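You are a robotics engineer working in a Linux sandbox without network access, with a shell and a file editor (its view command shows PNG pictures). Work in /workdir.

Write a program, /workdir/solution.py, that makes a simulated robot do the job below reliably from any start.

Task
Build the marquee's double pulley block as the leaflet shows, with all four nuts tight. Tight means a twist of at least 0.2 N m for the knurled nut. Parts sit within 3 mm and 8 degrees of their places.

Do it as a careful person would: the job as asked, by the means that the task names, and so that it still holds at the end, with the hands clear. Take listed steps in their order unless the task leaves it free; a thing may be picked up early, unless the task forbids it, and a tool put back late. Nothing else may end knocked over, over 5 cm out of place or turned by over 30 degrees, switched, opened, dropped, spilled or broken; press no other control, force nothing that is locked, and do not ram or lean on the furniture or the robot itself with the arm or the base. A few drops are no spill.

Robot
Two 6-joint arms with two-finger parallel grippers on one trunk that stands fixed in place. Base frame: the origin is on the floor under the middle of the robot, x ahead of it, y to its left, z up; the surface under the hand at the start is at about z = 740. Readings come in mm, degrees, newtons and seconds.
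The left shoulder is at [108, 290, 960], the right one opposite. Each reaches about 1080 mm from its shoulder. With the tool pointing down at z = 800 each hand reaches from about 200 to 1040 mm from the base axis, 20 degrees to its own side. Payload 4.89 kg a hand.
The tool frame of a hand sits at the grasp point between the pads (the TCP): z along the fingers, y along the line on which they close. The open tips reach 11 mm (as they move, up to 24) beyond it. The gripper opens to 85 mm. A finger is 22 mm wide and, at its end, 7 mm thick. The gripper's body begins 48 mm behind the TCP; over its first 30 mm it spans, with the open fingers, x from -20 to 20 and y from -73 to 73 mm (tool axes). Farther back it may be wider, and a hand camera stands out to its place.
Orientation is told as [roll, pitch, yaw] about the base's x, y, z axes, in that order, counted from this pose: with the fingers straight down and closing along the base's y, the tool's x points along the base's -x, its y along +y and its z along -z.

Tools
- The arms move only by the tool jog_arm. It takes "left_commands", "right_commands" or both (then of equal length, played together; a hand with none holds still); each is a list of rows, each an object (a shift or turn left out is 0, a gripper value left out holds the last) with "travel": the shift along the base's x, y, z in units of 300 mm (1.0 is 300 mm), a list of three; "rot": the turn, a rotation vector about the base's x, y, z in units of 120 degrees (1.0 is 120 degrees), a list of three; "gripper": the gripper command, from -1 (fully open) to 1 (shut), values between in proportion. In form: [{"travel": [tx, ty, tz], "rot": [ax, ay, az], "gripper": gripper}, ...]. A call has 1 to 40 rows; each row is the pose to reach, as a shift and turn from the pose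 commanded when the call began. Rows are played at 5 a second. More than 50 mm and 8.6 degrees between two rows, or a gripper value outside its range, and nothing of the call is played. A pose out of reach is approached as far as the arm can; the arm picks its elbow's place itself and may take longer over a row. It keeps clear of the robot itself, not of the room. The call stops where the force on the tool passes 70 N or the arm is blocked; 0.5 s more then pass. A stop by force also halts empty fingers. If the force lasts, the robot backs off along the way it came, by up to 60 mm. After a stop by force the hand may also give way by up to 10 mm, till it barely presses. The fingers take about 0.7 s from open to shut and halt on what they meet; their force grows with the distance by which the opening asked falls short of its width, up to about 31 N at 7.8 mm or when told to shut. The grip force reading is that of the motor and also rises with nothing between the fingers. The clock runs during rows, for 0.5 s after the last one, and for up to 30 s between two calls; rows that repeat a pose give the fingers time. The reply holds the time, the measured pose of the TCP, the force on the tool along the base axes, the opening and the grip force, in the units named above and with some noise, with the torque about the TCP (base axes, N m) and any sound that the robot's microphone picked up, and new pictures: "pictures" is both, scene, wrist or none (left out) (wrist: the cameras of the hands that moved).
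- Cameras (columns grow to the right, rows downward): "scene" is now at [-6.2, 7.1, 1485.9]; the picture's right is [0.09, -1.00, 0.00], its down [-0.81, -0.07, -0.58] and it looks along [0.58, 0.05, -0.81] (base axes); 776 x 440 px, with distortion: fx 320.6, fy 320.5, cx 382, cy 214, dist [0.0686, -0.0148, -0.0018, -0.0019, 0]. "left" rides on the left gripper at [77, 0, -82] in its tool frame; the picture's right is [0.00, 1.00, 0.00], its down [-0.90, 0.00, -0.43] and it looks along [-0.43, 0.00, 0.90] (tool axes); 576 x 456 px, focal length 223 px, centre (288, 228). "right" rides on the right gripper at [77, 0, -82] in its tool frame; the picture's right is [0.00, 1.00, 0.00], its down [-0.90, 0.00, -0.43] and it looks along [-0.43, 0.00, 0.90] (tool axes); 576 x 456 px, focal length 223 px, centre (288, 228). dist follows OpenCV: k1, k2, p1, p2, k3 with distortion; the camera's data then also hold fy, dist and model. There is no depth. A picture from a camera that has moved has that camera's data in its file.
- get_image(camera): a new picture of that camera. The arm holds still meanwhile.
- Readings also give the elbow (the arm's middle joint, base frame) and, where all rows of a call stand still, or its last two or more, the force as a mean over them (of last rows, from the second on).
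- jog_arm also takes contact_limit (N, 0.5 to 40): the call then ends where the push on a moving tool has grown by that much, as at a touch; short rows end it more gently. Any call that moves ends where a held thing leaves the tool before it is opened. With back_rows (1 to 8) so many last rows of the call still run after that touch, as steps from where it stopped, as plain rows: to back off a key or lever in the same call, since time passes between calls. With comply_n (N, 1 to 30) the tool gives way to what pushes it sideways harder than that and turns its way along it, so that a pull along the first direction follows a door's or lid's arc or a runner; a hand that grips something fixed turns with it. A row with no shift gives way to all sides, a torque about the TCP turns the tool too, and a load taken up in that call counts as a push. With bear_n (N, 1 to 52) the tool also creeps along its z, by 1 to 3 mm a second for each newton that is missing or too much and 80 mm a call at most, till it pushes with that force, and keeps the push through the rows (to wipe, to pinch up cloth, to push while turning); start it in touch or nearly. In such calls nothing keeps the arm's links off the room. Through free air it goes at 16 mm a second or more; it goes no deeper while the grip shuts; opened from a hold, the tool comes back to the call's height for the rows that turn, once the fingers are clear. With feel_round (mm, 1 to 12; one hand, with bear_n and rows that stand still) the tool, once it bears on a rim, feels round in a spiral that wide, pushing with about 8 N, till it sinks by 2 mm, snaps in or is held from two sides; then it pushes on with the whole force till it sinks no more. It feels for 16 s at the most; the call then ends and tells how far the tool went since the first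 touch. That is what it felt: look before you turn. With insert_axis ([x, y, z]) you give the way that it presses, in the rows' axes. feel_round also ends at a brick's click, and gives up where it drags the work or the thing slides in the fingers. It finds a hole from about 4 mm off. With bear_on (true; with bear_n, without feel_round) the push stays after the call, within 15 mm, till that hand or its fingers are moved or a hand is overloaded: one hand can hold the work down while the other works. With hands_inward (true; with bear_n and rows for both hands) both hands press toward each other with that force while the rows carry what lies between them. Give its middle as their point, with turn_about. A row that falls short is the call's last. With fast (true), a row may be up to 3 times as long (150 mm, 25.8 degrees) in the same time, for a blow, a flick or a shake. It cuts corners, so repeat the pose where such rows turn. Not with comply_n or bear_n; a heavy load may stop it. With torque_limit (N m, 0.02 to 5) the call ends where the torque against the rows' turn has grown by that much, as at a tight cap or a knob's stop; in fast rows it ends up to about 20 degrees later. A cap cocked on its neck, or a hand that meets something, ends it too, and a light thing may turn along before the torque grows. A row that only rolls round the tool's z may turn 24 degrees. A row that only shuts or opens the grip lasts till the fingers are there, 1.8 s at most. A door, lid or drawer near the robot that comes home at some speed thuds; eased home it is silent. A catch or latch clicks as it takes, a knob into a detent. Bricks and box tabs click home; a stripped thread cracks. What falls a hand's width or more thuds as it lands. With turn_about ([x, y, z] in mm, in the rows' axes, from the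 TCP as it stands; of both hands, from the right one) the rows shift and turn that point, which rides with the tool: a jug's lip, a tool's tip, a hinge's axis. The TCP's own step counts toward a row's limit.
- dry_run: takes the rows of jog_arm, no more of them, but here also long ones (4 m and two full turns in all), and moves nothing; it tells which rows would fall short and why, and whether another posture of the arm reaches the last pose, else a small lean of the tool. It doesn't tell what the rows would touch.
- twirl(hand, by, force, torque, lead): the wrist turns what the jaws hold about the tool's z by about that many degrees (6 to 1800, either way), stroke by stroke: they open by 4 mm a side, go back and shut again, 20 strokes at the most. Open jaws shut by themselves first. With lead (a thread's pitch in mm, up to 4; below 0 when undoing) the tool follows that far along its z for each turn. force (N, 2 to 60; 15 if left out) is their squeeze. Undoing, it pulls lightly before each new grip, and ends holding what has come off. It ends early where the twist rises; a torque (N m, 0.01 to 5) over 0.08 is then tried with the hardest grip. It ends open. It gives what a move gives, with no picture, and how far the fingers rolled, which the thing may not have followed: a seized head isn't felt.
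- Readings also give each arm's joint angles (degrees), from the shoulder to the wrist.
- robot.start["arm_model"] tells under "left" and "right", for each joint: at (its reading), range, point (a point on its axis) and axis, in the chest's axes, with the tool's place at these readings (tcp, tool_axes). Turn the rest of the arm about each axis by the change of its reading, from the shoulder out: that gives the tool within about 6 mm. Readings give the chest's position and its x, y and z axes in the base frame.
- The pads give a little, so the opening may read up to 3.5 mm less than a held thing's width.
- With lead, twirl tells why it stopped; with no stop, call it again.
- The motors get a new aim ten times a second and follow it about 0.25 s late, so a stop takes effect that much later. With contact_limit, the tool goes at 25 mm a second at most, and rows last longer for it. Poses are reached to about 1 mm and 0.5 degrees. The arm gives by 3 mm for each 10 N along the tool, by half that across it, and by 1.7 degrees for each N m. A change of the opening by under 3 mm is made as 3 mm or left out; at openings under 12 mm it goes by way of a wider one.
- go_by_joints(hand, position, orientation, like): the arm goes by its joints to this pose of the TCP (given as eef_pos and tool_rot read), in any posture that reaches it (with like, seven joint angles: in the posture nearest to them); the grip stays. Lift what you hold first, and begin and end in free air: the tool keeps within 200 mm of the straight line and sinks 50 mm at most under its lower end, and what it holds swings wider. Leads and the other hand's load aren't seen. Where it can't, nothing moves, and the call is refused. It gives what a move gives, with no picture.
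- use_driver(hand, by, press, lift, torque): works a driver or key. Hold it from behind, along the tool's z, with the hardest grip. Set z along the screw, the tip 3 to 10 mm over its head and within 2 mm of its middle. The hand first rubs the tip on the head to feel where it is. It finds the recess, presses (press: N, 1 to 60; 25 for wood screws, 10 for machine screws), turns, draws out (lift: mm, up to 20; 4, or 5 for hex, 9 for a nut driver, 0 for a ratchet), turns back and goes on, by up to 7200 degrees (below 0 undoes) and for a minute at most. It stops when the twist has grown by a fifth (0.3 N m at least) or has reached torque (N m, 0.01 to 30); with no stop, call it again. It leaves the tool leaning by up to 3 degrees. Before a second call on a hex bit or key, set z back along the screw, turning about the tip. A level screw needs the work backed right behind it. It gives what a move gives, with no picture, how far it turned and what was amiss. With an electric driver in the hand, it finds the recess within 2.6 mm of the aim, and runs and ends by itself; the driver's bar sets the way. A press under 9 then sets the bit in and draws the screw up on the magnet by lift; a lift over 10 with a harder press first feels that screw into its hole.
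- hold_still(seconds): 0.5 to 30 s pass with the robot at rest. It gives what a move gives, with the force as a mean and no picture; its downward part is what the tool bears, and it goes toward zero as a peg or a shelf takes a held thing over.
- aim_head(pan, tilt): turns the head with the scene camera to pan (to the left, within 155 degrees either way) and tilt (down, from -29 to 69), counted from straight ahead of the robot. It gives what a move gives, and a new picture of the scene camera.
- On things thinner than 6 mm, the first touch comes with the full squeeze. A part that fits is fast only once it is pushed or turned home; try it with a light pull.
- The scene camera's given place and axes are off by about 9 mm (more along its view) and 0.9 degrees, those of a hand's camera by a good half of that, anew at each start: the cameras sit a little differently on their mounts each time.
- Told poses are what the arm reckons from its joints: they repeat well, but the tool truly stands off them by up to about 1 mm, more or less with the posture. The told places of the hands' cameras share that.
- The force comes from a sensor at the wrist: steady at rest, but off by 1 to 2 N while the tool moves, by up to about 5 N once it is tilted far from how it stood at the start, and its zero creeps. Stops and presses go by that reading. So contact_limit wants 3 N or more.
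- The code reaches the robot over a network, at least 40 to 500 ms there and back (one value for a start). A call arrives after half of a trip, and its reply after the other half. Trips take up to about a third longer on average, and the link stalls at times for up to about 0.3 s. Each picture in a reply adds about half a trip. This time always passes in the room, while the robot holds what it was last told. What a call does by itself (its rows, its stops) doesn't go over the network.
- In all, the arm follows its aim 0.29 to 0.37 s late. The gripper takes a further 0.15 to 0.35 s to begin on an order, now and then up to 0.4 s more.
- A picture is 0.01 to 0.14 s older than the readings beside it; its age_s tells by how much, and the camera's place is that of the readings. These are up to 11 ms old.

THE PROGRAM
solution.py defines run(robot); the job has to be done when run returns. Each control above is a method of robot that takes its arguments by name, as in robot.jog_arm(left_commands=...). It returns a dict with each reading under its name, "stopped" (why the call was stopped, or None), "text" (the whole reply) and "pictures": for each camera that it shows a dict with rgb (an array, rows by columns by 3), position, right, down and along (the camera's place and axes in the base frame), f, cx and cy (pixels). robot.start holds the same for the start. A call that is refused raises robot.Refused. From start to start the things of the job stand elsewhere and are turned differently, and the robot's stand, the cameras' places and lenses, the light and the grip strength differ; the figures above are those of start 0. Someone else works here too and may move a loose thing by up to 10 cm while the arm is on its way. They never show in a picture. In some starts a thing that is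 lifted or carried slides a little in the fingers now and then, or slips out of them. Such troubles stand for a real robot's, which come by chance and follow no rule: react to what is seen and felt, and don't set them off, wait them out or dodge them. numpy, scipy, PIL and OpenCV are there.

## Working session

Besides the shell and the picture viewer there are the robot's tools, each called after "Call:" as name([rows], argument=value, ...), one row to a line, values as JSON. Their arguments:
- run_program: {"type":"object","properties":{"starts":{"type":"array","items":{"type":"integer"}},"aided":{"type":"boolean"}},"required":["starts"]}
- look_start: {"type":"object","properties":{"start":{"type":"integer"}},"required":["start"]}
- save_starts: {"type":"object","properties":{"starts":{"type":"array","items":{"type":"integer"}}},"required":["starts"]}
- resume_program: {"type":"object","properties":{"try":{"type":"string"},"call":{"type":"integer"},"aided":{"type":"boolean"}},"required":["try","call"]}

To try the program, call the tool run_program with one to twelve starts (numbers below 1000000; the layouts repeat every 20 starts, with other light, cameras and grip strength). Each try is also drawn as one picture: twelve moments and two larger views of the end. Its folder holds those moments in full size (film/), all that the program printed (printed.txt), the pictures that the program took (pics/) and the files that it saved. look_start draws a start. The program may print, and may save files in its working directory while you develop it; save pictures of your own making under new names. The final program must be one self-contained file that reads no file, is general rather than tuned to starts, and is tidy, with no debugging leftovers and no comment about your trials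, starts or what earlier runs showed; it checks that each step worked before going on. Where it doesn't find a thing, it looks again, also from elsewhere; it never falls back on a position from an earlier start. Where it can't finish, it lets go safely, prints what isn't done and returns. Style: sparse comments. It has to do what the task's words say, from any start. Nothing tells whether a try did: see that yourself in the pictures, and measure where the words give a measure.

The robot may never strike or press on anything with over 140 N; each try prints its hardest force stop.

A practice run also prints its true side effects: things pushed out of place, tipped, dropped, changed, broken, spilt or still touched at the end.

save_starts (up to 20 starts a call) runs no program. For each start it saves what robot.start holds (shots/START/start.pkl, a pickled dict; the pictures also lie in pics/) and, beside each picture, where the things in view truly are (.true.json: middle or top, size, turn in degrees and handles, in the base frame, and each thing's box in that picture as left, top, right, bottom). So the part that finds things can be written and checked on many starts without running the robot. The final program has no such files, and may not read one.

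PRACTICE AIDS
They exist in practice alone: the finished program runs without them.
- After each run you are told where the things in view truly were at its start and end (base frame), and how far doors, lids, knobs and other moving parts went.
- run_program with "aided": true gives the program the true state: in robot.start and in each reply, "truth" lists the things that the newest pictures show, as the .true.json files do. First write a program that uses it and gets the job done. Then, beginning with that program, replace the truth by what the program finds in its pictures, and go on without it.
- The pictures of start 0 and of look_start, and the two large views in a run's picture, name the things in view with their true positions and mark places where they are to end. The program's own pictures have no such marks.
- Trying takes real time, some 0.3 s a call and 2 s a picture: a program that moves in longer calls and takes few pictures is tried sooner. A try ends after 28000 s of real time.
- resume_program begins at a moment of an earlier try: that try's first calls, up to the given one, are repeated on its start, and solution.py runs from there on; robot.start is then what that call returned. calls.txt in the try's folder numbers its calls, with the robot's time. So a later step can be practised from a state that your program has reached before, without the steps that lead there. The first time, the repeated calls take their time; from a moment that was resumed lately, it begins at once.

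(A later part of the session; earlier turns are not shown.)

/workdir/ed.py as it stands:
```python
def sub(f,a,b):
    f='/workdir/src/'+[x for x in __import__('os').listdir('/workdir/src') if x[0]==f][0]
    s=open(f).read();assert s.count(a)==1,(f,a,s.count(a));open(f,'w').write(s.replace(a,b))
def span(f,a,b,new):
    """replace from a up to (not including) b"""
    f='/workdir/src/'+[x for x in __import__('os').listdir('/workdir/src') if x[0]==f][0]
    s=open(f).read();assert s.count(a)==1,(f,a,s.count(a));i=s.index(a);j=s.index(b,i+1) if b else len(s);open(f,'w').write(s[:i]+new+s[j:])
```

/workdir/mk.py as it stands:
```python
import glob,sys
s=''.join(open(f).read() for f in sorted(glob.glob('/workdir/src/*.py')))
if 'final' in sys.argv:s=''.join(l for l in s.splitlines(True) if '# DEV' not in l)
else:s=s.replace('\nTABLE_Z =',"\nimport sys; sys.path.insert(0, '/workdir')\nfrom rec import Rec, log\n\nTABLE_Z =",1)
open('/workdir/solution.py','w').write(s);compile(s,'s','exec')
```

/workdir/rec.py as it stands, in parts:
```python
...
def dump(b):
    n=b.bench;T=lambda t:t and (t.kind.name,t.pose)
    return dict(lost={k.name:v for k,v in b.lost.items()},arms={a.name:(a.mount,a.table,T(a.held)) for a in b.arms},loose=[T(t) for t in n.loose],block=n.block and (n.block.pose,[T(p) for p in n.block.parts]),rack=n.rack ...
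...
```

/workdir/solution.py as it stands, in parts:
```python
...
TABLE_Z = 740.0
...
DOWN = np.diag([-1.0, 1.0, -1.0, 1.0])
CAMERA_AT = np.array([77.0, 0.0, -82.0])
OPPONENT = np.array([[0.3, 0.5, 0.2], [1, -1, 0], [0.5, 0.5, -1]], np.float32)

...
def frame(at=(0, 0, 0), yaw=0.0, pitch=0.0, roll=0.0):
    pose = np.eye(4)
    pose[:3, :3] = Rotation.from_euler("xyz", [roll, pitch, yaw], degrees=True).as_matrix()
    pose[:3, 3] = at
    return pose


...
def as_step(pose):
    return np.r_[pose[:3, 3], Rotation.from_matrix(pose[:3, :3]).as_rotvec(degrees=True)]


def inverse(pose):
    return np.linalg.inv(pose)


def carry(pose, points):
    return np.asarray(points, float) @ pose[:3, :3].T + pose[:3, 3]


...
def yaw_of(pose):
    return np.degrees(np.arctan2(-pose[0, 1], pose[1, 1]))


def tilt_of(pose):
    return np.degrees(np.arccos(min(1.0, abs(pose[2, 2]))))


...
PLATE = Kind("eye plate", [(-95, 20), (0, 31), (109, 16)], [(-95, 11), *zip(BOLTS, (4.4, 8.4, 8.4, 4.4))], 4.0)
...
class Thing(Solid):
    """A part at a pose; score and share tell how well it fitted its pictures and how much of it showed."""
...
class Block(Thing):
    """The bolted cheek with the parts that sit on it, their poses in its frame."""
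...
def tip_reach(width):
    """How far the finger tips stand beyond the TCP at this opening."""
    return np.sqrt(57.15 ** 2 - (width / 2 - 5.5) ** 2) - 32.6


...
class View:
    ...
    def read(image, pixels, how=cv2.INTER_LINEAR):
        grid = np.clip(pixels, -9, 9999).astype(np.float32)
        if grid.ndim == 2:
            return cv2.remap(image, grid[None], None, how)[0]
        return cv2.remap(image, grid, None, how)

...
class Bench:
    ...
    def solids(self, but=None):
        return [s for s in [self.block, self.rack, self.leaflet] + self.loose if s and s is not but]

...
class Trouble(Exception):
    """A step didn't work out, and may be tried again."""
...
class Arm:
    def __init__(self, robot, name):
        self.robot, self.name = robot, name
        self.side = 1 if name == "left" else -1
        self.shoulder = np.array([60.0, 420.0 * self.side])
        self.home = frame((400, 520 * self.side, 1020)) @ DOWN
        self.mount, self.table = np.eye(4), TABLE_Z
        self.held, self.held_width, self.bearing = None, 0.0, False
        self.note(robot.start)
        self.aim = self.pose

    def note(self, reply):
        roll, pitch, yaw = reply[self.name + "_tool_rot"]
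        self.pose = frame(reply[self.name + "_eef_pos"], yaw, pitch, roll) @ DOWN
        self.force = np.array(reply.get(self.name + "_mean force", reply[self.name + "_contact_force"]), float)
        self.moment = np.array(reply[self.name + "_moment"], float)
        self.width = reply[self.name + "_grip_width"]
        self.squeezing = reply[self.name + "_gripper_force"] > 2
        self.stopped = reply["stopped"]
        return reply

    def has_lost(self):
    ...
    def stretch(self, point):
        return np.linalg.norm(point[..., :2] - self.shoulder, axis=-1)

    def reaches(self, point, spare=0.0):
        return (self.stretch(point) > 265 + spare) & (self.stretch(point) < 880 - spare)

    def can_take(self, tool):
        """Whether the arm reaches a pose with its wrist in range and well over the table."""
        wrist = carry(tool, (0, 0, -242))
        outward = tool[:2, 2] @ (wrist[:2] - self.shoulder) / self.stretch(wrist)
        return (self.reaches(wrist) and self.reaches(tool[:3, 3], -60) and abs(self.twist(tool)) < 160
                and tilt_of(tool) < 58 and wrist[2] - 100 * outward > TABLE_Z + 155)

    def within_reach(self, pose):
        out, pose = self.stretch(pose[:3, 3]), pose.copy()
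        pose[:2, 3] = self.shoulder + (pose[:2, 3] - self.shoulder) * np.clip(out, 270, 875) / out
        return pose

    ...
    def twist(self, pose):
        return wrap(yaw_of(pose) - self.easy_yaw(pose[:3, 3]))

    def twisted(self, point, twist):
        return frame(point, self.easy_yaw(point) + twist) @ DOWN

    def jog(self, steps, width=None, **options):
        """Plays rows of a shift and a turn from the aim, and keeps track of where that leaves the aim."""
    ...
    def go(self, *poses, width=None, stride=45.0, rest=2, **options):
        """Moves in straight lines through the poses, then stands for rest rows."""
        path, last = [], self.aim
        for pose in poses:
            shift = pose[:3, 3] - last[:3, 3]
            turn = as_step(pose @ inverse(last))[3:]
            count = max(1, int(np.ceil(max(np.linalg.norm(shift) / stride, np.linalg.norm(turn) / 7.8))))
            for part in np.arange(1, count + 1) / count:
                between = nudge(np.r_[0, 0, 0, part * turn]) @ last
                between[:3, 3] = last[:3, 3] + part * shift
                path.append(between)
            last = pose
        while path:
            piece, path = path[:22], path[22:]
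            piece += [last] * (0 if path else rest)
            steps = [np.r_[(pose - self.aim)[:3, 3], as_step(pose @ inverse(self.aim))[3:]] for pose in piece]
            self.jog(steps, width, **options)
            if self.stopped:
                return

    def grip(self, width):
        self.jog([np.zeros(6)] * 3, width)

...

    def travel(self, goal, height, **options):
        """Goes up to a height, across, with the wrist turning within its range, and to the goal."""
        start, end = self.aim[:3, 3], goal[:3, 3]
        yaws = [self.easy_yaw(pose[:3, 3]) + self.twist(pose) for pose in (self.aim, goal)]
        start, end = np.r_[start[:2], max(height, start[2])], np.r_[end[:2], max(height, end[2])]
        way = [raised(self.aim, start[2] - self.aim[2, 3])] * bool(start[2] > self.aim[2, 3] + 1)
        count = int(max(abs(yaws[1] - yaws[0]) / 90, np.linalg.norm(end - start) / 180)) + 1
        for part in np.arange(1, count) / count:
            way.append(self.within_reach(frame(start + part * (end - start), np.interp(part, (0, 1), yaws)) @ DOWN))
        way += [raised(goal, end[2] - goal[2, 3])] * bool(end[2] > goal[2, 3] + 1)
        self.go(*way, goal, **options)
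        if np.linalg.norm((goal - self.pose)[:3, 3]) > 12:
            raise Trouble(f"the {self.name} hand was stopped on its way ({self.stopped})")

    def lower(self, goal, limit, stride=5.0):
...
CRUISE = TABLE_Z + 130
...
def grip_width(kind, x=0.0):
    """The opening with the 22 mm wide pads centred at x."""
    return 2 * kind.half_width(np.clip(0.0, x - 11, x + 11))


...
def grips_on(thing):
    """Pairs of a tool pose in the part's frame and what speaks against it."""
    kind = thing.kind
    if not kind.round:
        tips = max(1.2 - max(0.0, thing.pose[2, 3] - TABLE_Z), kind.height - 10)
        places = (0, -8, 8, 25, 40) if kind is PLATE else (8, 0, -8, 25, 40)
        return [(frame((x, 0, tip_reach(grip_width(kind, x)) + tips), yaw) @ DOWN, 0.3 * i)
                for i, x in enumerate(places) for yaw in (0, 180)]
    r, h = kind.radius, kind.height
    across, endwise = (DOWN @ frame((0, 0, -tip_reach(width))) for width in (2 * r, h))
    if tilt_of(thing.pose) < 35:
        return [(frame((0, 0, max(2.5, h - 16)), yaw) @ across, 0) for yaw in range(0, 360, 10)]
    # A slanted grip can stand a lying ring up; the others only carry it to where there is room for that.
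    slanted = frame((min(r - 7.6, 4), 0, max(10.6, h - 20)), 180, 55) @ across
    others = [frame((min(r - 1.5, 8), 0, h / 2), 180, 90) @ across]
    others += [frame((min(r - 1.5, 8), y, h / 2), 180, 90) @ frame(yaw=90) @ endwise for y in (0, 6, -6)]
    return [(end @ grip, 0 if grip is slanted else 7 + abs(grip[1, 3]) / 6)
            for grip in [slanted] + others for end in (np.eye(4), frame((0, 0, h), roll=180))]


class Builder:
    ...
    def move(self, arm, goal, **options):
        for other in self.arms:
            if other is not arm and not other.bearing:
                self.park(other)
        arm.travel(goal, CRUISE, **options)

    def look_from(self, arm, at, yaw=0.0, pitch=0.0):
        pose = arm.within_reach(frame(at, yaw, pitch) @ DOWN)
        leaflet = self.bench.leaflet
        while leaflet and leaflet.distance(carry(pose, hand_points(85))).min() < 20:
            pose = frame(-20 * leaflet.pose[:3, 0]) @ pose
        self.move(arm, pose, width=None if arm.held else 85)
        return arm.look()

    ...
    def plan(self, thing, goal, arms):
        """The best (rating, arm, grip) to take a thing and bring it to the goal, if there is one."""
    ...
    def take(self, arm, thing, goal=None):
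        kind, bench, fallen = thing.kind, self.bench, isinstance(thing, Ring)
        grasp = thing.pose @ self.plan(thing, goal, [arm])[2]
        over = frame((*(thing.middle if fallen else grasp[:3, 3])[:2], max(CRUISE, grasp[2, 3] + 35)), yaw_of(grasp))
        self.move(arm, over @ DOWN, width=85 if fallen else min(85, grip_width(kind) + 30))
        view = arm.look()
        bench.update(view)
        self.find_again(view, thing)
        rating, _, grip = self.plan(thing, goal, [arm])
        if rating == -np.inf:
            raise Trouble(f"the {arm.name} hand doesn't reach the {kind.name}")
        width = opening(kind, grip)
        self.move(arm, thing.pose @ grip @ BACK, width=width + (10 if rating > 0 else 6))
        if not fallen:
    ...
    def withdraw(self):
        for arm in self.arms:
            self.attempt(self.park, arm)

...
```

View /workdir/runs/025_start119/film.png

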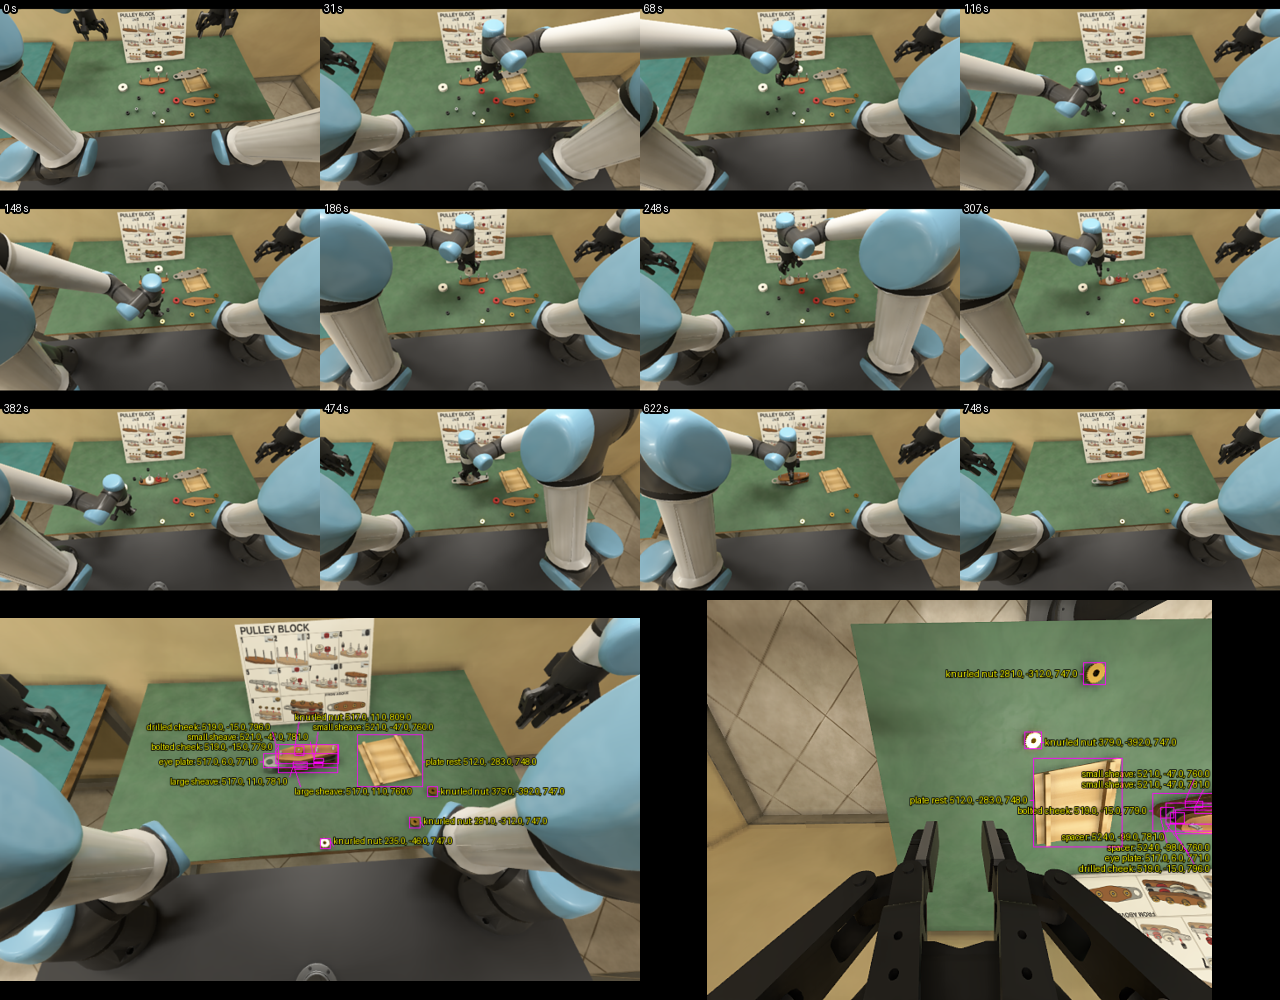

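```bash
cd /workdir && ls runs/025_start119/pics | tail -12; for f in $(ls runs/025_start119/pics/*.json | tail -9); do python -c "
import json,sys;d=json.load(open('$f'));print('$f'[-18:],d.get('position'),d.get('along'))"; done; sed -n 288,318p runs/025_start119/calls.txt | tr '\n' ';'; ls *.py; python - <<'E'
import pickle
s=pickle.load(open('/workdir/shots/0/start.pkl','rb'))
import pprint;pprint.pprint(s['arm_model']['right'],width=200)
E
```

```text
326_left.json
326_left.png
328_left.json
328_left.png
333_left.json
333_left.png
338_left.json
338_left.png
359_left.json
359_left.png
361_left.json
361_left.png
pics/315_left.json [582.6, 83.8, 929.7] [0.0263, -0.4294, -0.9027]
pics/317_left.json [442.9, 75.1, 929.4] [0.0262, -0.4291, -0.9029]
pics/324_left.json [511.6, 79.6, 951.3] [0.0301, -0.4283, -0.9031]
pics/326_left.json [226.2, -150.7, 951.6] [0.2111, -0.3718, -0.904]
pics/328_left.json [225.7, -150.8, 872.5] [0.2109, -0.3716, -0.9042]
pics/333_left.json [446.8, 44.4, 933.4] [0.3888, -0.1864, -0.9023]
pics/338_left.json [446.7, 43.9, 917.2] [0.3899, -0.1851, -0.9021]
pics/359_left.json [444.0, -15.0, 911.0] [0.4043, 0.1452, -0.903]
pics/361_left.json [444.0, -14.8, 950.8] [0.4041, 0.1456, -0.903]
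288 640.7 s jog_arm;289 642.2 s jog_arm;290 642.5 s get_image;291 644.6 s jog_arm;292 646.9 s jog_arm;293 648.5 s jog_arm;294 650.4 s jog_arm;295 650.7 s get_image;296 653.8 s jog_arm;297 655.3 s jog_arm;298 660.1 s jog_arm;299 664.4 s jog_arm;300 669.1 s jog_arm;301 673.7 s jog_arm;302 678.4 s jog_arm;303 682.9 s jog_arm;304 687.2 s jog_arm;305 691.6 s jog_arm;306 695.9 s jog_arm;307 700.2 s jog_arm;308 704.6 s jog_arm;309 708.9 s jog_arm;310 713.2 s jog_arm;311 717.6 s jog_arm;312 720.3 s jog_arm;313 722.2 s jog_arm;314 722.5 s get_image;315 724.6 s jog_arm;316 724.9 s get_image;317 729.0 s jog_arm;318 730.5 s jog_arm;dev.py
ed.py
exp.py
exp2.py
exp_bare.py
exp_protocol.py
geo.py
mk.py
mont.py
off.py
rec.py
solution.py
st.py
sv.py
t1.py
t10.py
t11.py
t12.py
t2.py
t3.py
t4.py
t5.py
t6.py
t7.py
t8.py
t9.py
ta.py
tb.py
tg.py
tn.py
tr.py
tz.py
{'at': [18.28, 10.83, 0.0, 94.82, 105.61, 90.2, 18.11],
 'axis': [[0.0, 0.0, 1.0], [-0.3137, 0.9495, 0.0], [0.0, 0.0, 0.0], [-0.3137, 0.9495, 0.0], [0.3137, -0.9495, 0.0], [-0.9495, -0.3137, 0.0008], [0.0003, -0.0035, -1.0]],
 'point': [[60.0, -420.0, 0.0], [16.7, -289.0, 0.0], [16.7, -289.0, 0.0], [133.6, -388.3, 417.4], [492.0, -269.9, 311.7], [452.2, -149.3, 311.7], [547.2, -118.3, 211.6]],
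 'range': [[-170.0, 170.0], [-95.0, 112.0], [0.0, 0.0], [2.0, 164.0], [-66.0, 273.0], [-170.0, 170.0], [-175.0, 175.0]],
 'slides': [False, False, False, False, False, False, False],
 'tcp': [547.2, -118.8, 69.5],
 'tool_axes': [[-1.0, -0.003, -0.0003], [-0.003, 1.0, -0.0035], [0.0003, -0.0035, -1.0]]}
```

```bash
cd /workdir && cp solution.py final_v1.py && cat > exp_reach.py <<'E'

def run(robot):
    import pickle,re
    b=Builder(robot);b.withdraw();out=[];f=open('dry.txt','w')
    for arm in b.arms:
        def dry(goal):
            rows=[]
            class R:
                def jog_arm(s,**k):pass
            way=[]
            go=arm.go;arm.go=lambda *p,**k:way.extend(p)
            try:arm.travel(goal,CRUISE)
            except Trouble:pass
            arm.go=go
            rows=[{"travel":((p-arm.aim)[:3,3]/300).tolist(),"rot":(as_step(p@inverse(arm.aim))[3:]/120).tolist()} for p in way]
            try:return len(rows),robot.dry_run(**{arm.name+'_commands':rows})['text']
            except robot.Refused as e:return len(rows),'REFUSED '+str(e)
        for sgn in (-1,1):
          for x in range(200,441,40):
            for y in range(160,561,40):
                p=np.array([x,sgn*arm.side*y,766.])
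                if sgn<0 and arm.stretch(p)>900 or sgn>0 and arm.stretch(p)>330:continue
                for tw in (-90,0,90):
                    n,t=dry(arm.twisted(p,tw));out.append((arm.name,p,tw,n,t));print(arm.name,p,tw,n,t.replace('\n',' | '),file=f,flush=True)
    pickle.dump(out,open('dry.pkl','wb'))
E
cat final_v1.py exp_reach.py > solution.py
```

```text
(no output)
```

Call:
run_program(starts=[119], aided=true)

```text
start 119: the program ran to its end; ended at 190 s after 596 calls; force stops 0; side effects: none; picture: runs/026_start119/film.png
truly, at the start (base frame, mm): bolted cheek middle [520.0, -16.0, 779.0], turned -86.0 degrees; axle sleeve middle [312.0, 94.0, 758.0], turned 92.0 degrees; axle sleeve middle [279.0, -3.0, 758.0], turned 13.0 degrees; large sheave middle [481.0, 184.0, 748.0], turned 159.0 degrees; small sheave middle [362.0, -143.0, 748.0], turned 34.0 degrees; spacer middle [305.0, -86.0, 748.0], turned -26.0 degrees; spacer middle [302.0, 148.0, 748.0], turned 8.0 degrees; large sheave middle [617.0, -55.0, 748.0], turned 158.0 degrees; small sheave middle [439.0, -61.0, 748.0], turned 118.0 degrees; spacer middle [618.0, 18.0, 748.0], turned -93.0 degrees; spacer middle [396.0, 84.0, 748.0], turned 72.0 degrees; eye plate middle [555.0, -263.0, 758.0], turned -79.0 degrees; drilled cheek middle [347.0, -278.0, 746.0], turned -91.0 degrees; knurled nut middle [235.0, -46.0, 747.0], turned -8.0 degrees; knurled nut middle [281.0, -312.0, 747.0], turned -47.0 degrees; knurled nut middle [264.0, -219.0, 747.0], turned 28.0 degrees
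truly, at the end (base frame, mm): bolted cheek middle [520.0, -16.0, 779.0], turned -86.0 degrees; axle sleeve middle [312.0, 94.0, 758.0], turned 92.0 degrees; axle sleeve middle [279.0, -3.0, 758.0], turned 13.0 degrees; large sheave middle [481.0, 184.0, 748.0], turned 159.0 degrees; small sheave middle [362.0, -143.0, 748.0], turned 34.0 degrees; spacer middle [305.0, -86.0, 748.0], turned -26.0 degrees; spacer middle [302.0, 148.0, 748.0], turned 8.0 degrees; large sheave middle [617.0, -55.0, 748.0], turned 158.0 degrees; small sheave middle [439.0, -61.0, 748.0], turned 118.0 degrees; spacer middle [618.0, 18.0, 748.0], turned -93.0 degrees; spacer middle [396.0, 84.0, 748.0], turned 72.0 degrees; eye plate middle [555.0, -263.0, 758.0], turned -79.0 degrees; drilled cheek middle [347.0, -278.0, 746.0], turned -91.0 degrees; knurled nut middle [235.0, -46.0, 747.0], turned -8.0 degrees; knurled nut middle [281.0, -312.0, 747.0], turned -47.0 degrees; knurled nut middle [264.0, -219.0, 747.0], turned 28.0 degrees
```

```bash
cd /workdir && python - <<'E'
import pickle,re,collections
o=pickle.load(open('runs/026_start119/dry.pkl','rb'))
c=collections.OrderedDict()
for a,p,tw,n,t in o:c.setdefault(re.sub(r'-?[\d.]+','#',t)[:300],[]).append((a,p,tw,n,t))
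for k,v in sorted(c.items(),key=lambda kv:-len(kv[1]))[:12]:print(len(v),v[0][:4],v[0][4][:700],'\n')
E
```

```text
283 ('left', array([ 200., -160.,  766.]), -90, 6) every row is in reach 

30 ('left', array([200., 160., 766.]), 0, 4) left hand would fall short: row 4 (row 4: the arm would meet the robot's body; short by 43.0 mm and 0.0 degrees; no clear posture reaches the last pose from here; it does with the tool turned by [-5.0, 30.0, 0.0] degrees about the base axes) 

29 ('right', array([ 200., -200.,  766.]), 0, 4) right hand would fall short: row 4 (row 4: the arm would meet the robot's body; short by 39.0 mm and 0.0 degrees; no clear posture reaches the last pose from here; it does with the tool turned by [-7.0, 13.0, 0.0] degrees about the base axes) 

22 ('left', array([200., 280., 766.]), 0, 3) left hand would fall short: row 2, 3 (row 2: the arm would meet the robot's body; short by 83.0 mm and 0.0 degrees; no clear posture reaches the last pose from here; it does with the tool turned by [15.0, -1.0, 0.0] degrees about the base axes) 

21 ('left', array([ 200., -200.,  766.]), -90, 6) left hand would fall short: row 5, 6 (row 5: the arm would meet the other arm; short by 21.0 mm and 4.0 degrees; no clear posture reaches the last pose from here; it does with the tool turned by [-6.0, 14.0, 0.0] degrees about the base axes) 

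21 ('right', array([200., 200., 766.]), -90, 6) right hand would fall short: row 5, 6 (row 5: the arm would meet the other arm; short by 37.0 mm and 1.0 degrees; no clear posture reaches the last pose from here; it does with the tool turned by [-5.0, 14.0, 0.0] degrees about the base axes) 

21 ('right', array([ 200., -280.,  766.]), 0, 3) right hand would fall short: row 2, 3 (row 2: the arm would meet the robot's body; short by 83.0 mm and 0.0 degrees; no clear posture reaches the last pose from here; it does with the tool turned by [-15.0, -1.0, 0.0] degrees about the base axes) 

16 ('left', array([240., 280., 766.]), -90, 3) left hand would fall short: row 3 (row 3: the arm would meet the robot's body; short by 81.0 mm and 0.0 degrees; another posture of the arm reaches the last pose) 

16 ('right', array([ 240., -280.,  766.]), -90, 3) right hand would fall short: row 3 (row 3: the arm would meet the robot's body; short by 81.0 mm and 0.0 degrees; another posture of the arm reaches the last pose) 

13 ('right', array([ 200., -280.,  766.]), -90, 3) right hand would fall short: row 2, 3 (row 2: the arm would meet the robot's body; short by 55.0 mm and 12.0 degrees; no clear posture reaches the last pose from here) 

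12 ('left', array([200., 280., 766.]), -90, 3) left hand would fall short: row 2, 3 (row 2: the arm would meet the robot's body; short by 69.0 mm and 16.0 degrees; no clear posture reaches the last pose from here) 

11 ('left', array([ 200., -360.,  766.]), -90, 7) left hand would fall short: row 5, 6, 7 (row 5: the arm would meet the other arm; short by 10.0 mm and 2.0 degrees; no clear posture reaches the last pose from here; it does with the tool turned by [-10.0, 28.0, 0.0] degrees about the base axes) 
```

```bash
cd /workdir && cat > dm.py <<'E'
import pickle,re,sys,numpy as np
o=pickle.load(open(sys.argv[1],'rb'))
def ch(t):
    if 'every row' in t:return '.'
    if 'other arm' in t:return 'O'
    if 'body' in t:return 'B'
    if 'REFUSED' in t:return 'R'
    return '?'
for arm in ('left','right'):
    d={}
    for a,p,tw,n,t in o:
        if a==arm:d.setdefault((p[0],p[1]),[]).append(ch(t))
    ys=sorted({k[1] for k in d},reverse=True);xs=sorted({k[0] for k in d},reverse=True)
    if not d:continue
    w=max(4,max(map(len,d.values())))+1
    print(arm.ljust(5),''.join(f'{y:{w}.0f}' for y in ys))
    for x in xs:print(f'{x:5.0f}',''.join(''.join(d.get((x,y),'')).rjust(w) for y in ys))
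print({re.sub(r'-?[\d.]+','#',t)[:130] for *_,t in o if ch(t) in'?R'})
E
python dm.py runs/026_start119/dry.pkl; python - <<'E'
import json,glob,numpy as np
for s in range(20):
    T={}
    for f in glob.glob(f'/workdir/shots/{s}/pics/*.true.json'):
        d=json.load(open(f));d=d if isinstance(d,list) else d.get('things',d)
        for t in d:T[(t['name'],*np.round(t['centre'][:2]))]=t
    P=[(round(float(np.hypot(k[1]-60,abs(k[2])-420))),k[0],int(k[1]),int(k[2])) for k in T]
    print(s,len(T),sorted(P)[:3])
E
```

```text
left    560  520  480  440  400  360  320  280  240  200  160 -160 -200 -240 -280 -320 -360 -400 -440
  440                                                          ...  ...  ...  ...  ...  ...          
  400                                                          ...  ...  ...  ...  ...  ...  ...     
  360        ...  ...  ...  ...  ...  ...                      ...  ...  ...  ...  ...  ...  ...     
  320   ...  ...  BBB  BBB  BBB  BBB  ...  ...  ...            ...  ...  ...  ..O  ...  ...  ...  ...
  280   BBB  BBB  BBB  BBB  BBB  BBB  BBB  BBB  ...  ...       ...  ..O  ..O  OOO  OOO  OOO  OOO  OOO
  240   BBB  BBB  BBB  BBB  BBB  BBB  BBB  BBB  BBB  ...  ...  ...  .OO  OOO  OOO  OOO  OOO  OOO  OOO
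  200   BBB  BBB  BBB  BBB  BBB  BBB  BBB  BBB  BBB  BBB  BBB  .B.  OOO  OOO  OOO  OOO  OOO  OOO  OOO
right   440  400  360  320  280  240  200  160 -160 -200 -240 -280 -320 -360 -400 -440 -480 -520 -560
  440             ...  ...  ...  ...  ...  ...                                                       
  400        ...  ...  ...  ...  ...  ...  ...                                                       
  360        ...  ...  ...  ...  ...  ...  ...                      ...  ...  ...  ...  ...  ...     
  320   ...  ...  ...  ...  ...  ...  ...  ...            ...  ...  ...  BBB  BBB  BBB  BBB  ...  ...
  280   OOO  OOO  OOO  OOO  OOO  O..  O..  ...       ...  ...  BBB  BBB  BBB  BBB  BBB  BBB  BBB  BBB
  240   OOO  OOO  OOO  OOO  OOO  OOO  OO.  ...  ...  ...  BBB  BBB  BBB  BBB  BBB  BBB  BBB  BBB  BBB
  200   OOO  OOO  OOO  OOO  OOO  OOO  OOO  .B.  BBB  BBB  BBB  BBB  BBB  BBB  BBB  BBB  BBB  BBB  BBB
set()
0 16 [(373, 'large sheave', 433, 405), (375, 'small sheave', 409, 284), (402, 'small sheave', 368, 161)]
1 16 [(399, 'knurled nut', 456, -368), (403, 'knurled nut', 355, -146), (425, 'spacer', 467, -298)]
2 16 [(301, 'large sheave', 263, 198), (340, 'spacer', 373, 288), (358, 'spacer', 353, 215)]
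3 16 [(280, 'spacer', 325, 329), (330, 'small sheave', 385, 480), (335, 'drilled cheek', 326, -216)]
4 16 [(302, 'knurled nut', 357, -363), (418, 'drilled cheek', 393, -168), (419, 'axle sleeve', 473, 348)]
5 16 [(282, 'knurled nut', 323, -318), (318, 'knurled nut', 372, -484), (362, 'drilled cheek', 397, -288)]
6 16 [(277, 'knurled nut', 337, -423), (357, 'drilled cheek', 332, -189), (364, 'spacer', 360, 214)]
7 16 [(303, 'knurled nut', 362, -391), (317, 'drilled cheek', 363, -326), (391, 'large sheave', 426, 283)]
8 16 [(279, 'spacer', 314, 305), (324, 'spacer', 268, 172), (395, 'knurled nut', 274, 88)]
9 16 [(307, 'drilled cheek', 350, -320), (331, 'spacer', 386, 362), (342, 'axle sleeve', 287, 164)]
10 16 [(411, 'small sheave', 399, 187), (412, 'spacer', 472, 401), (415, 'axle sleeve', 472, 469)]
11 16 [(381, 'drilled cheek', 437, -364), (390, 'large sheave', 426, 286), (421, 'knurled nut', 420, -201)]
12 16 [(312, 'large sheave', 343, 288), (317, 'spacer', 353, -298), (349, 'spacer', 312, 179)]
13 16 [(375, 'spacer', 394, 250), (410, 'axle sleeve', 469, 452), (433, 'large sheave', 456, 245)]
14 16 [(439, 'small sheave', 486, 316), (451, 'knurled nut', 403, 127), (493, 'knurled nut', 409, -72)]
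15 16 [(409, 'large sheave', 427, 239), (411, 'axle sleeve', 461, 328), (466, 'axle sleeve', 479, 217)]
16 16 [(364, 'spacer', 384, 254), (372, 'knurled nut', 378, -227), (377, 'small sheave', 430, 348)]
17 16 [(356, 'knurled nut', 414, -379), (411, 'spacer', 427, -236), (420, 'spacer', 458, 287)]
18 16 [(333, 'small sheave', 384, 342), (387, 'knurled nut', 302, -118), (425, 'spacer', 443, 235)]
19 16 [(247, 'knurled nut', 282, -312), (286, 'knurled nut', 264, -219), (320, 'drilled cheek', 347, -278)]
```

```bash
cd /workdir && python - <<'E'
s=open('exp_reach.py').read()
i=s.index("        for sgn in");j=s.index("    pickle.dump")
s=s[:i]+'''        def rec(tag,g):
            n,t=dry(g);out.append((arm.name,tag,g,n,t,arm.can_take(g)))
        def wr(pose):
            o,pose=arm.stretch(pose[:3,3]),pose.copy();pose[:2,3]=arm.shoulder+(pose[:2,3]-arm.shoulder)*np.clip(o,300,875)/o;return pose
        arm.within_reach=wr
        if arm.side<0:
          for az in (-20,0,25,50):
            u=np.array([np.cos(np.radians(az)),np.sin(np.radians(az))])
            for z in (766,810,870,930):
              for r in range(250,291,5):rec(('up',az,z,r),arm.twisted(np.r_[arm.shoulder+r*u,z],0))
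            for lean in (15,30):
              for dy in (-40,0,40):
                for r in range(130,271,20):rec(('lean',az,(lean,dy),r),frame(np.r_[arm.shoulder+r*u,766],az+dy,lean)@DOWN)
        else:
          for y in range(-200,201,50):
            for tw in (-120,-60,0,60,120):
              for x in range(160,301,20):rec(('mid',y,tw,x),arm.twisted(np.array([x,y,766.]),tw))
'''+s[j:]
open('exp_reach2.py','w').write(s)
E
cat final_v1.py exp_reach2.py > solution.py
```

```text
(no output)
```

Call:
run_program(starts=[119], aided=true)

```text
start 119: the program ran to its end; ended at 222 s after 698 calls; force stops 0; side effects: none; picture: runs/027_start119/film.png
truly, at the start (base frame, mm): bolted cheek middle [520.0, -16.0, 779.0], turned -86.0 degrees; axle sleeve middle [312.0, 94.0, 758.0], turned 92.0 degrees; axle sleeve middle [279.0, -3.0, 758.0], turned 13.0 degrees; large sheave middle [481.0, 184.0, 748.0], turned 159.0 degrees; small sheave middle [362.0, -143.0, 748.0], turned 34.0 degrees; spacer middle [305.0, -86.0, 748.0], turned -26.0 degrees; spacer middle [302.0, 148.0, 748.0], turned 8.0 degrees; large sheave middle [617.0, -55.0, 748.0], turned 158.0 degrees; small sheave middle [439.0, -61.0, 748.0], turned 118.0 degrees; spacer middle [618.0, 18.0, 748.0], turned -93.0 degrees; spacer middle [396.0, 84.0, 748.0], turned 72.0 degrees; eye plate middle [555.0, -263.0, 758.0], turned -79.0 degrees; drilled cheek middle [347.0, -278.0, 746.0], turned -91.0 degrees; knurled nut middle [235.0, -46.0, 747.0], turned -8.0 degrees; knurled nut middle [281.0, -312.0, 747.0], turned -47.0 degrees; knurled nut middle [264.0, -219.0, 747.0], turned 28.0 degrees
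truly, at the end (base frame, mm): bolted cheek middle [520.0, -16.0, 779.0], turned -86.0 degrees; axle sleeve middle [312.0, 94.0, 758.0], turned 92.0 degrees; axle sleeve middle [279.0, -3.0, 758.0], turned 13.0 degrees; large sheave middle [481.0, 184.0, 748.0], turned 159.0 degrees; small sheave middle [362.0, -143.0, 748.0], turned 34.0 degrees; spacer middle [305.0, -86.0, 748.0], turned -26.0 degrees; spacer middle [302.0, 148.0, 748.0], turned 8.0 degrees; large sheave middle [617.0, -55.0, 748.0], turned 158.0 degrees; small sheave middle [439.0, -61.0, 748.0], turned 118.0 degrees; spacer middle [618.0, 18.0, 748.0], turned -93.0 degrees; spacer middle [396.0, 84.0, 748.0], turned 72.0 degrees; eye plate middle [555.0, -263.0, 758.0], turned -79.0 degrees; drilled cheek middle [347.0, -278.0, 746.0], turned -91.0 degrees; knurled nut middle [235.0, -46.0, 747.0], turned -8.0 degrees; knurled nut middle [281.0, -312.0, 747.0], turned -47.0 degrees; knurled nut middle [264.0, -219.0, 747.0], turned 28.0 degrees
```

```bash
cd /workdir && cat > dm2.py <<'E'
import pickle,re,sys,numpy as np
o=pickle.load(open(sys.argv[1],'rb'))
def ch(t):
    if 'every row' in t:return '.'
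    if 'other arm' in t:return 'O'
    if 'body' in t:return 'B'
    if 'REFUSED' in t:return 'R'
    return '?'
d={}
for a,tag,g,n,t,c in o:d.setdefault(tag[:2],{}).setdefault(tag[2],[]).append((tag[3],ch(t)))
for k,v in d.items():print(k,list(v.values())[0][0][0],'..',list(v.values())[0][-1][0],*[f'{kk}:'+''.join(c for _,c in vv) for kk,vv in v.items()])
print({re.sub(r'-?[\d.]+','#',t)[:130] for *_,t,c in o if ch(t) in'?R'})
E
python dm2.py runs/027_start119/dry.pkl
```

```text
('mid', -200) 160 .. 300 -120:OOOO??.. -60:OOOO.... 0:OOOOO... 60:OOOO.... 120:OOOOOO..
('mid', -150) 160 .. 300 -120:????.... -60:BBBB.... 0:BBBB.... 60:BB...... 120:OOOO....
('mid', -100) 160 .. 300 -120:???..... -60:BBBB.... 0:BBBB.... 60:B....... 120:BBBB....
('mid', -50) 160 .. 300 -120:?....... -60:BBBB.... 0:BBB..... 60:B....... 120:BBBB....
('mid', 0) 160 .. 300 -120:B....... -60:BBBB.... 0:BBB..... 60:B....... 120:BBBB....
('mid', 50) 160 .. 300 -120:BB...... -60:BBBB.... 0:BBB..... 60:BB...... 120:BBBB....
('mid', 100) 160 .. 300 -120:BB...... -60:BBBB.... 0:BBB..... 60:BB...... 120:BBBB....
('mid', 150) 160 .. 300 -120:BB...... -60:BBBB.... 0:BBB..... 60:BB...... 120:BBBB....
('mid', 200) 160 .. 300 -120:BBBB.... -60:BBBB.... 0:BBBB.... 60:BBBB.... 120:BBBB....
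('up', -20) 250 .. 290 766:BBBBB.... 810:BB....... 870:......... 930:.........
('lean', -20) 130 .. 270 (15, -40):BBBBB... (15, 0):BBBB.... (15, 40):BBBBB... (30, -40):BBB..... (30, 0):B....... (30, 40):BB......
('up', 0) 250 .. 290 766:BBBBB.... 810:BB....... 870:......... 930:.........
('lean', 0) 130 .. 270 (15, -40):BBBBB... (15, 0):BBBB.... (15, 40):BBBBB... (30, -40):BBB..... (30, 0):B....... (30, 40):BB......
('up', 25) 250 .. 290 766:BBBBB.... 810:BB....... 870:......... 930:.........
('lean', 25) 130 .. 270 (15, -40):BBBBB... (15, 0):BBBB.... (15, 40):BBBBB... (30, -40):BBB..... (30, 0):BB...... (30, 40):BBB.....
('up', 50) 250 .. 290 766:BBBBB.... 810:BB....... 870:......... 930:.........
('lean', 50) 130 .. 270 (15, -40):BBBBB... (15, 0):BBBBBB.. (15, 40):BBBBBBBB (30, -40):BBBB.... (30, 0):BBBBBB.. (30, 40):BBBBBBBB
{'left hand would fall short: row #, # (row #: joint # at its end (# is at the shoulder); short by # mm and # degrees; another postu', 'left hand would fall short: row #, # (row #: joint # at its end (# is at the shoulder); short by # mm and # degrees; no clear post'}
```

```bash
cd /workdir && cp final_v1.py solution.py; grep -h -o "\['.*'\]$" runs/*/log.txt | sed -E 's/-?[0-9.]+/#/g' | sort | uniq -c | sort -rn | cut -c1-260 | head -20; grep -n "reaches(\|within_reach\|can_take\|grips_on" src/*.py | cut -c1-170
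```

```text
     27 ['fingers rolled: #', 'strokes: #']
      5 ['heard: thud']
      3 ['right hand out of reach, approached as far as the arm can: row # (row #: joint # at its end (# is at the shoulder); short by # mm and # degrees)']
src/e_arm.py:38:    def reaches(self, point, spare=0.0):
src/e_arm.py:41:    def can_take(self, tool):
src/e_arm.py:45:        return (self.reaches(wrist) and self.reaches(tool[:3, 3], -60) and abs(self.twist(tool)) < 160
src/e_arm.py:48:    def within_reach(self, pose):
src/e_arm.py:114:            way.append(self.within_reach(frame(start + part * (end - start), np.interp(part, (0, 1), yaws)) @ DOWN))
src/f_build.py:27:def grips_on(thing):
src/f_build.py:67:        pose = arm.within_reach(frame(at, yaw, pitch) @ DOWN)
src/f_build.py:76:                   - 500 * a.reaches(point))
src/f_build.py:159:        if not arm.can_take(tool):
src/f_build.py:169:        grips, solids = grips_on(thing), self.bench.solids(but=thing)
src/f_build.py:296:                if (arm.reaches(place[:3, 3], 20)
src/f_build.py:407:            arm.go(arm.within_reach(tool_at(BOLT_TOP + (8 if kind.round else 12), (0, side))), stride=25)
src/f_build.py:437:        arm = max(self.arms, key=lambda a: (a.reaches(at), -np.linalg.norm(a.pose[:3, 3] - at)))
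src/f_build.py:521:                    and all(arm.reaches(point, 50) for arm, end in zip(self.arms, ends) for point in (end, middle))
src/f_build.py:531:        grips = [raised(grip, 42) for grip, _ in grips_on(bench.block)[:2]]
```

View /workdir/runs/025_start118/film.png

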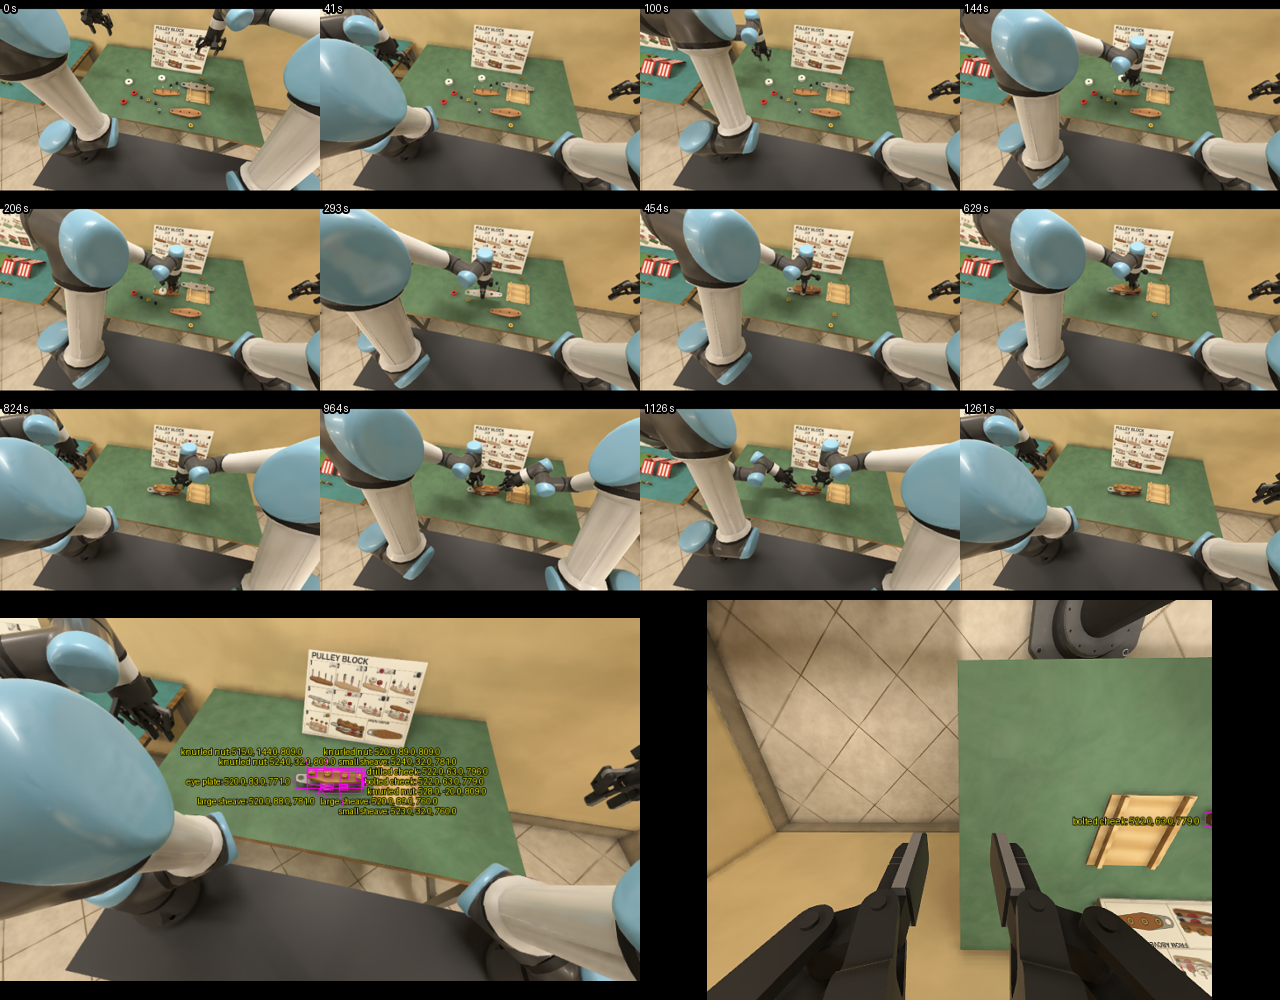

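```bash
cd /workdir && python - <<'E'
from ed import *
sub('a','''CAMERA_AT = np.array([77.0, 0.0, -82.0])
''','''CAMERA_AT, WRIST_AT = (77.0, 0.0, -82.0), (0.0, 0.0, -242.0)
''')
sub('e','''        self.held, self.held_width, self.bearing = None, 0.0, False
''','''        self.held, self.held_width, self.bearing = None, 0.0, False
        self.barred = []
''')
sub('e','''        self.stopped = reply["stopped"]
        return reply
''','''        self.stopped, self.fell_short = reply["stopped"], "out of reach" in reply.get("text", "")
''')
span('e','''    def reaches(self''','''    def within_reach''','''    def reaches(self, point, spare=0.0):
        return 275 + spare < self.stretch(point) < 880 - spare

    def can_take(self, tool):
        """Whether the arm reaches a pose, with its wrist in range and clear of the table and the robot."""
        wrist, tcp = carry(tool, WRIST_AT), tool[:3, 3]
        outward = tool[:2, 2] @ (wrist[:2] - self.shoulder) / self.stretch(wrist)
        rearmost = carry(tool, list(product((-20, 20), (-73, 73), (-48,))))[:, 0].min()
        to_other_arm = min(np.linalg.norm(point[:2] - (130, -350 * self.side)) for point in (wrist, tcp))
        return (self.reaches(wrist) and self.stretch(tcp) < 940 and abs(self.twist(tool)) < 160 and tilt_of(tool) < 58
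                and wrist[2] - 100 * outward > TABLE_Z + 155 and rearmost > 170 and to_other_arm > 220
                and all(np.linalg.norm((wrist - point)[:2]) > 12 for point in self.barred))

''')
sub('e','''            self.jog(steps, width, **options)
            if self.stopped:
                return
''','''            self.jog(steps, width, **options)
            if self.stopped:
                return
        if self.fell_short and np.linalg.norm((last - self.pose)[:3, 3]) > 2:
            self.barred.append(carry(last, WRIST_AT))
''')
sub('e','def travel(self, goal, height, **options):','def travel(self, goal, height, slack=12.0, **options):')
sub('e','''        if np.linalg.norm((goal - self.pose)[:3, 3]) > 12:
            raise Trouble(f"the {self.name} hand was stopped on its way ({self.stopped})")
''','''        if self.stopped or np.linalg.norm((goal - self.pose)[:3, 3]) > slack:
            raise Trouble(f"the {self.name} hand didn't arrive ({self.stopped or 'out of reach'})")
''')
sub('f','self.move(arm, pose, width=None if arm.held else 85)','self.move(arm, pose, slack=np.inf, width=None if arm.held else 85)')
span('f','def grips_on(thing):','''    # A slanted grip''','''def pinch(tips, yaw, lean, width):
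    """The tool pose that brings the finger tips down to a point."""
    dip = 11 * np.sin(np.radians(lean))
    return frame(tips, yaw) @ frame((-dip, 0, dip), pitch=lean) @ DOWN @ frame((0, 0, -tip_reach(width)))


def grips_on(thing, leans=(0,)):
    """Pairs of a tool pose in the part's frame and what speaks against it."""
    kind = thing.kind
    if not kind.round:
        tips = max(1.2 - max(0.0, thing.pose[2, 3] - TABLE_Z), kind.height - 10)
        places = (0, -8, 8, 25, 40) if kind is PLATE else (8, 0, -8, 25, 40)
        return [(pinch((x, 0, tips), yaw, lean, grip_width(kind, x)), 0.3 * i + lean / 2)
                for lean in leans for i, x in enumerate(places) for yaw in (0, 180)]
    r, h = kind.radius, kind.height
    if tilt_of(thing.pose) < 35:
        return [(pinch((0, 0, max(2.5, h - 16)), yaw, lean, 2 * r), lean / 2)
                for lean in leans for yaw in range(0, 360, 10)]
    across, endwise = (DOWN @ frame((0, 0, -tip_reach(width))) for width in (2 * r, h))
''')
sub('f','''        grips, solids = grips_on(thing), self.bench.solids(but=thing)
''','''        grips, solids = grips_on(thing, (0, 15, 30) if goal is None else (0,)), self.bench.solids(but=thing)
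''')
sub('f','''        self.move(arm, over @ DOWN, width=85 if fallen else min(85, grip_width(kind) + 30))
''','''        wide = 85 if fallen else min(85, grip_width(kind) + 30)
        self.move(arm, arm.within_reach(over @ DOWN), slack=60, width=wide)
''')
E
grep -n "self.note(\|\.note(" src/*.py; python mk.py && python - <<'E'
import pickle,numpy as np,time
import solution as S
class R:
    start=pickle.load(open('/workdir/shots/19/start.pkl','rb'));Refused=KeyError
b=S.Builder(R());b.bench.block=S.Block(S.frame((517,11,740),-86))
goal=b.bench.block.pose@S.frame((57,0,61.4))
for p in [(281,-312),(264,-219),(235,-46),(337,-423),(230,-400),(205,0),(230,-250),(379,-392)]:
    t=S.Thing(S.NUT,S.frame((*p,740)));t0=time.time()
    for g in (goal,None):
        r,a,grip=b.plan(t,g,b.arms);print(p,round(r,1),a.name,round(S.tilt_of(grip)),round(S.yaw_of(grip)),end=' | ')
    print(round(time.time()-t0,2))
E
```

```text
src/e_arm.py:20:        self.note(robot.start)
src/e_arm.py:72:        self.note(self.robot.jog_arm(**{self.name + "_commands": rows}, **options))
(281, -312) -inf left 0 0 | (281, -312) -3.1 right 15 -10 | 0.05
(264, -219) 9.4 right 0 20 | (264, -219) 9.1 right 0 20 | 0.05
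(235, -46) 11.1 right 0 40 | (235, -46) 11.1 right 0 40 | 0.06
(337, -423) 9.1 right 0 -30 | (337, -423) 8.7 right 0 -30 | 0.05
(230, -400) -inf left 0 0 | (230, -400) -17.2 right 30 -30 | 0.04
(205, 0) 10.7 right 0 10 | (205, 0) 10.6 left 0 -10 | 0.05
(230, -250) -inf left 0 0 | (230, -250) -3.4 right 15 10 | 0.04
(379, -392) 10.8 right 0 -20 | (379, -392) 10.7 right 0 -20 | 0.06
```

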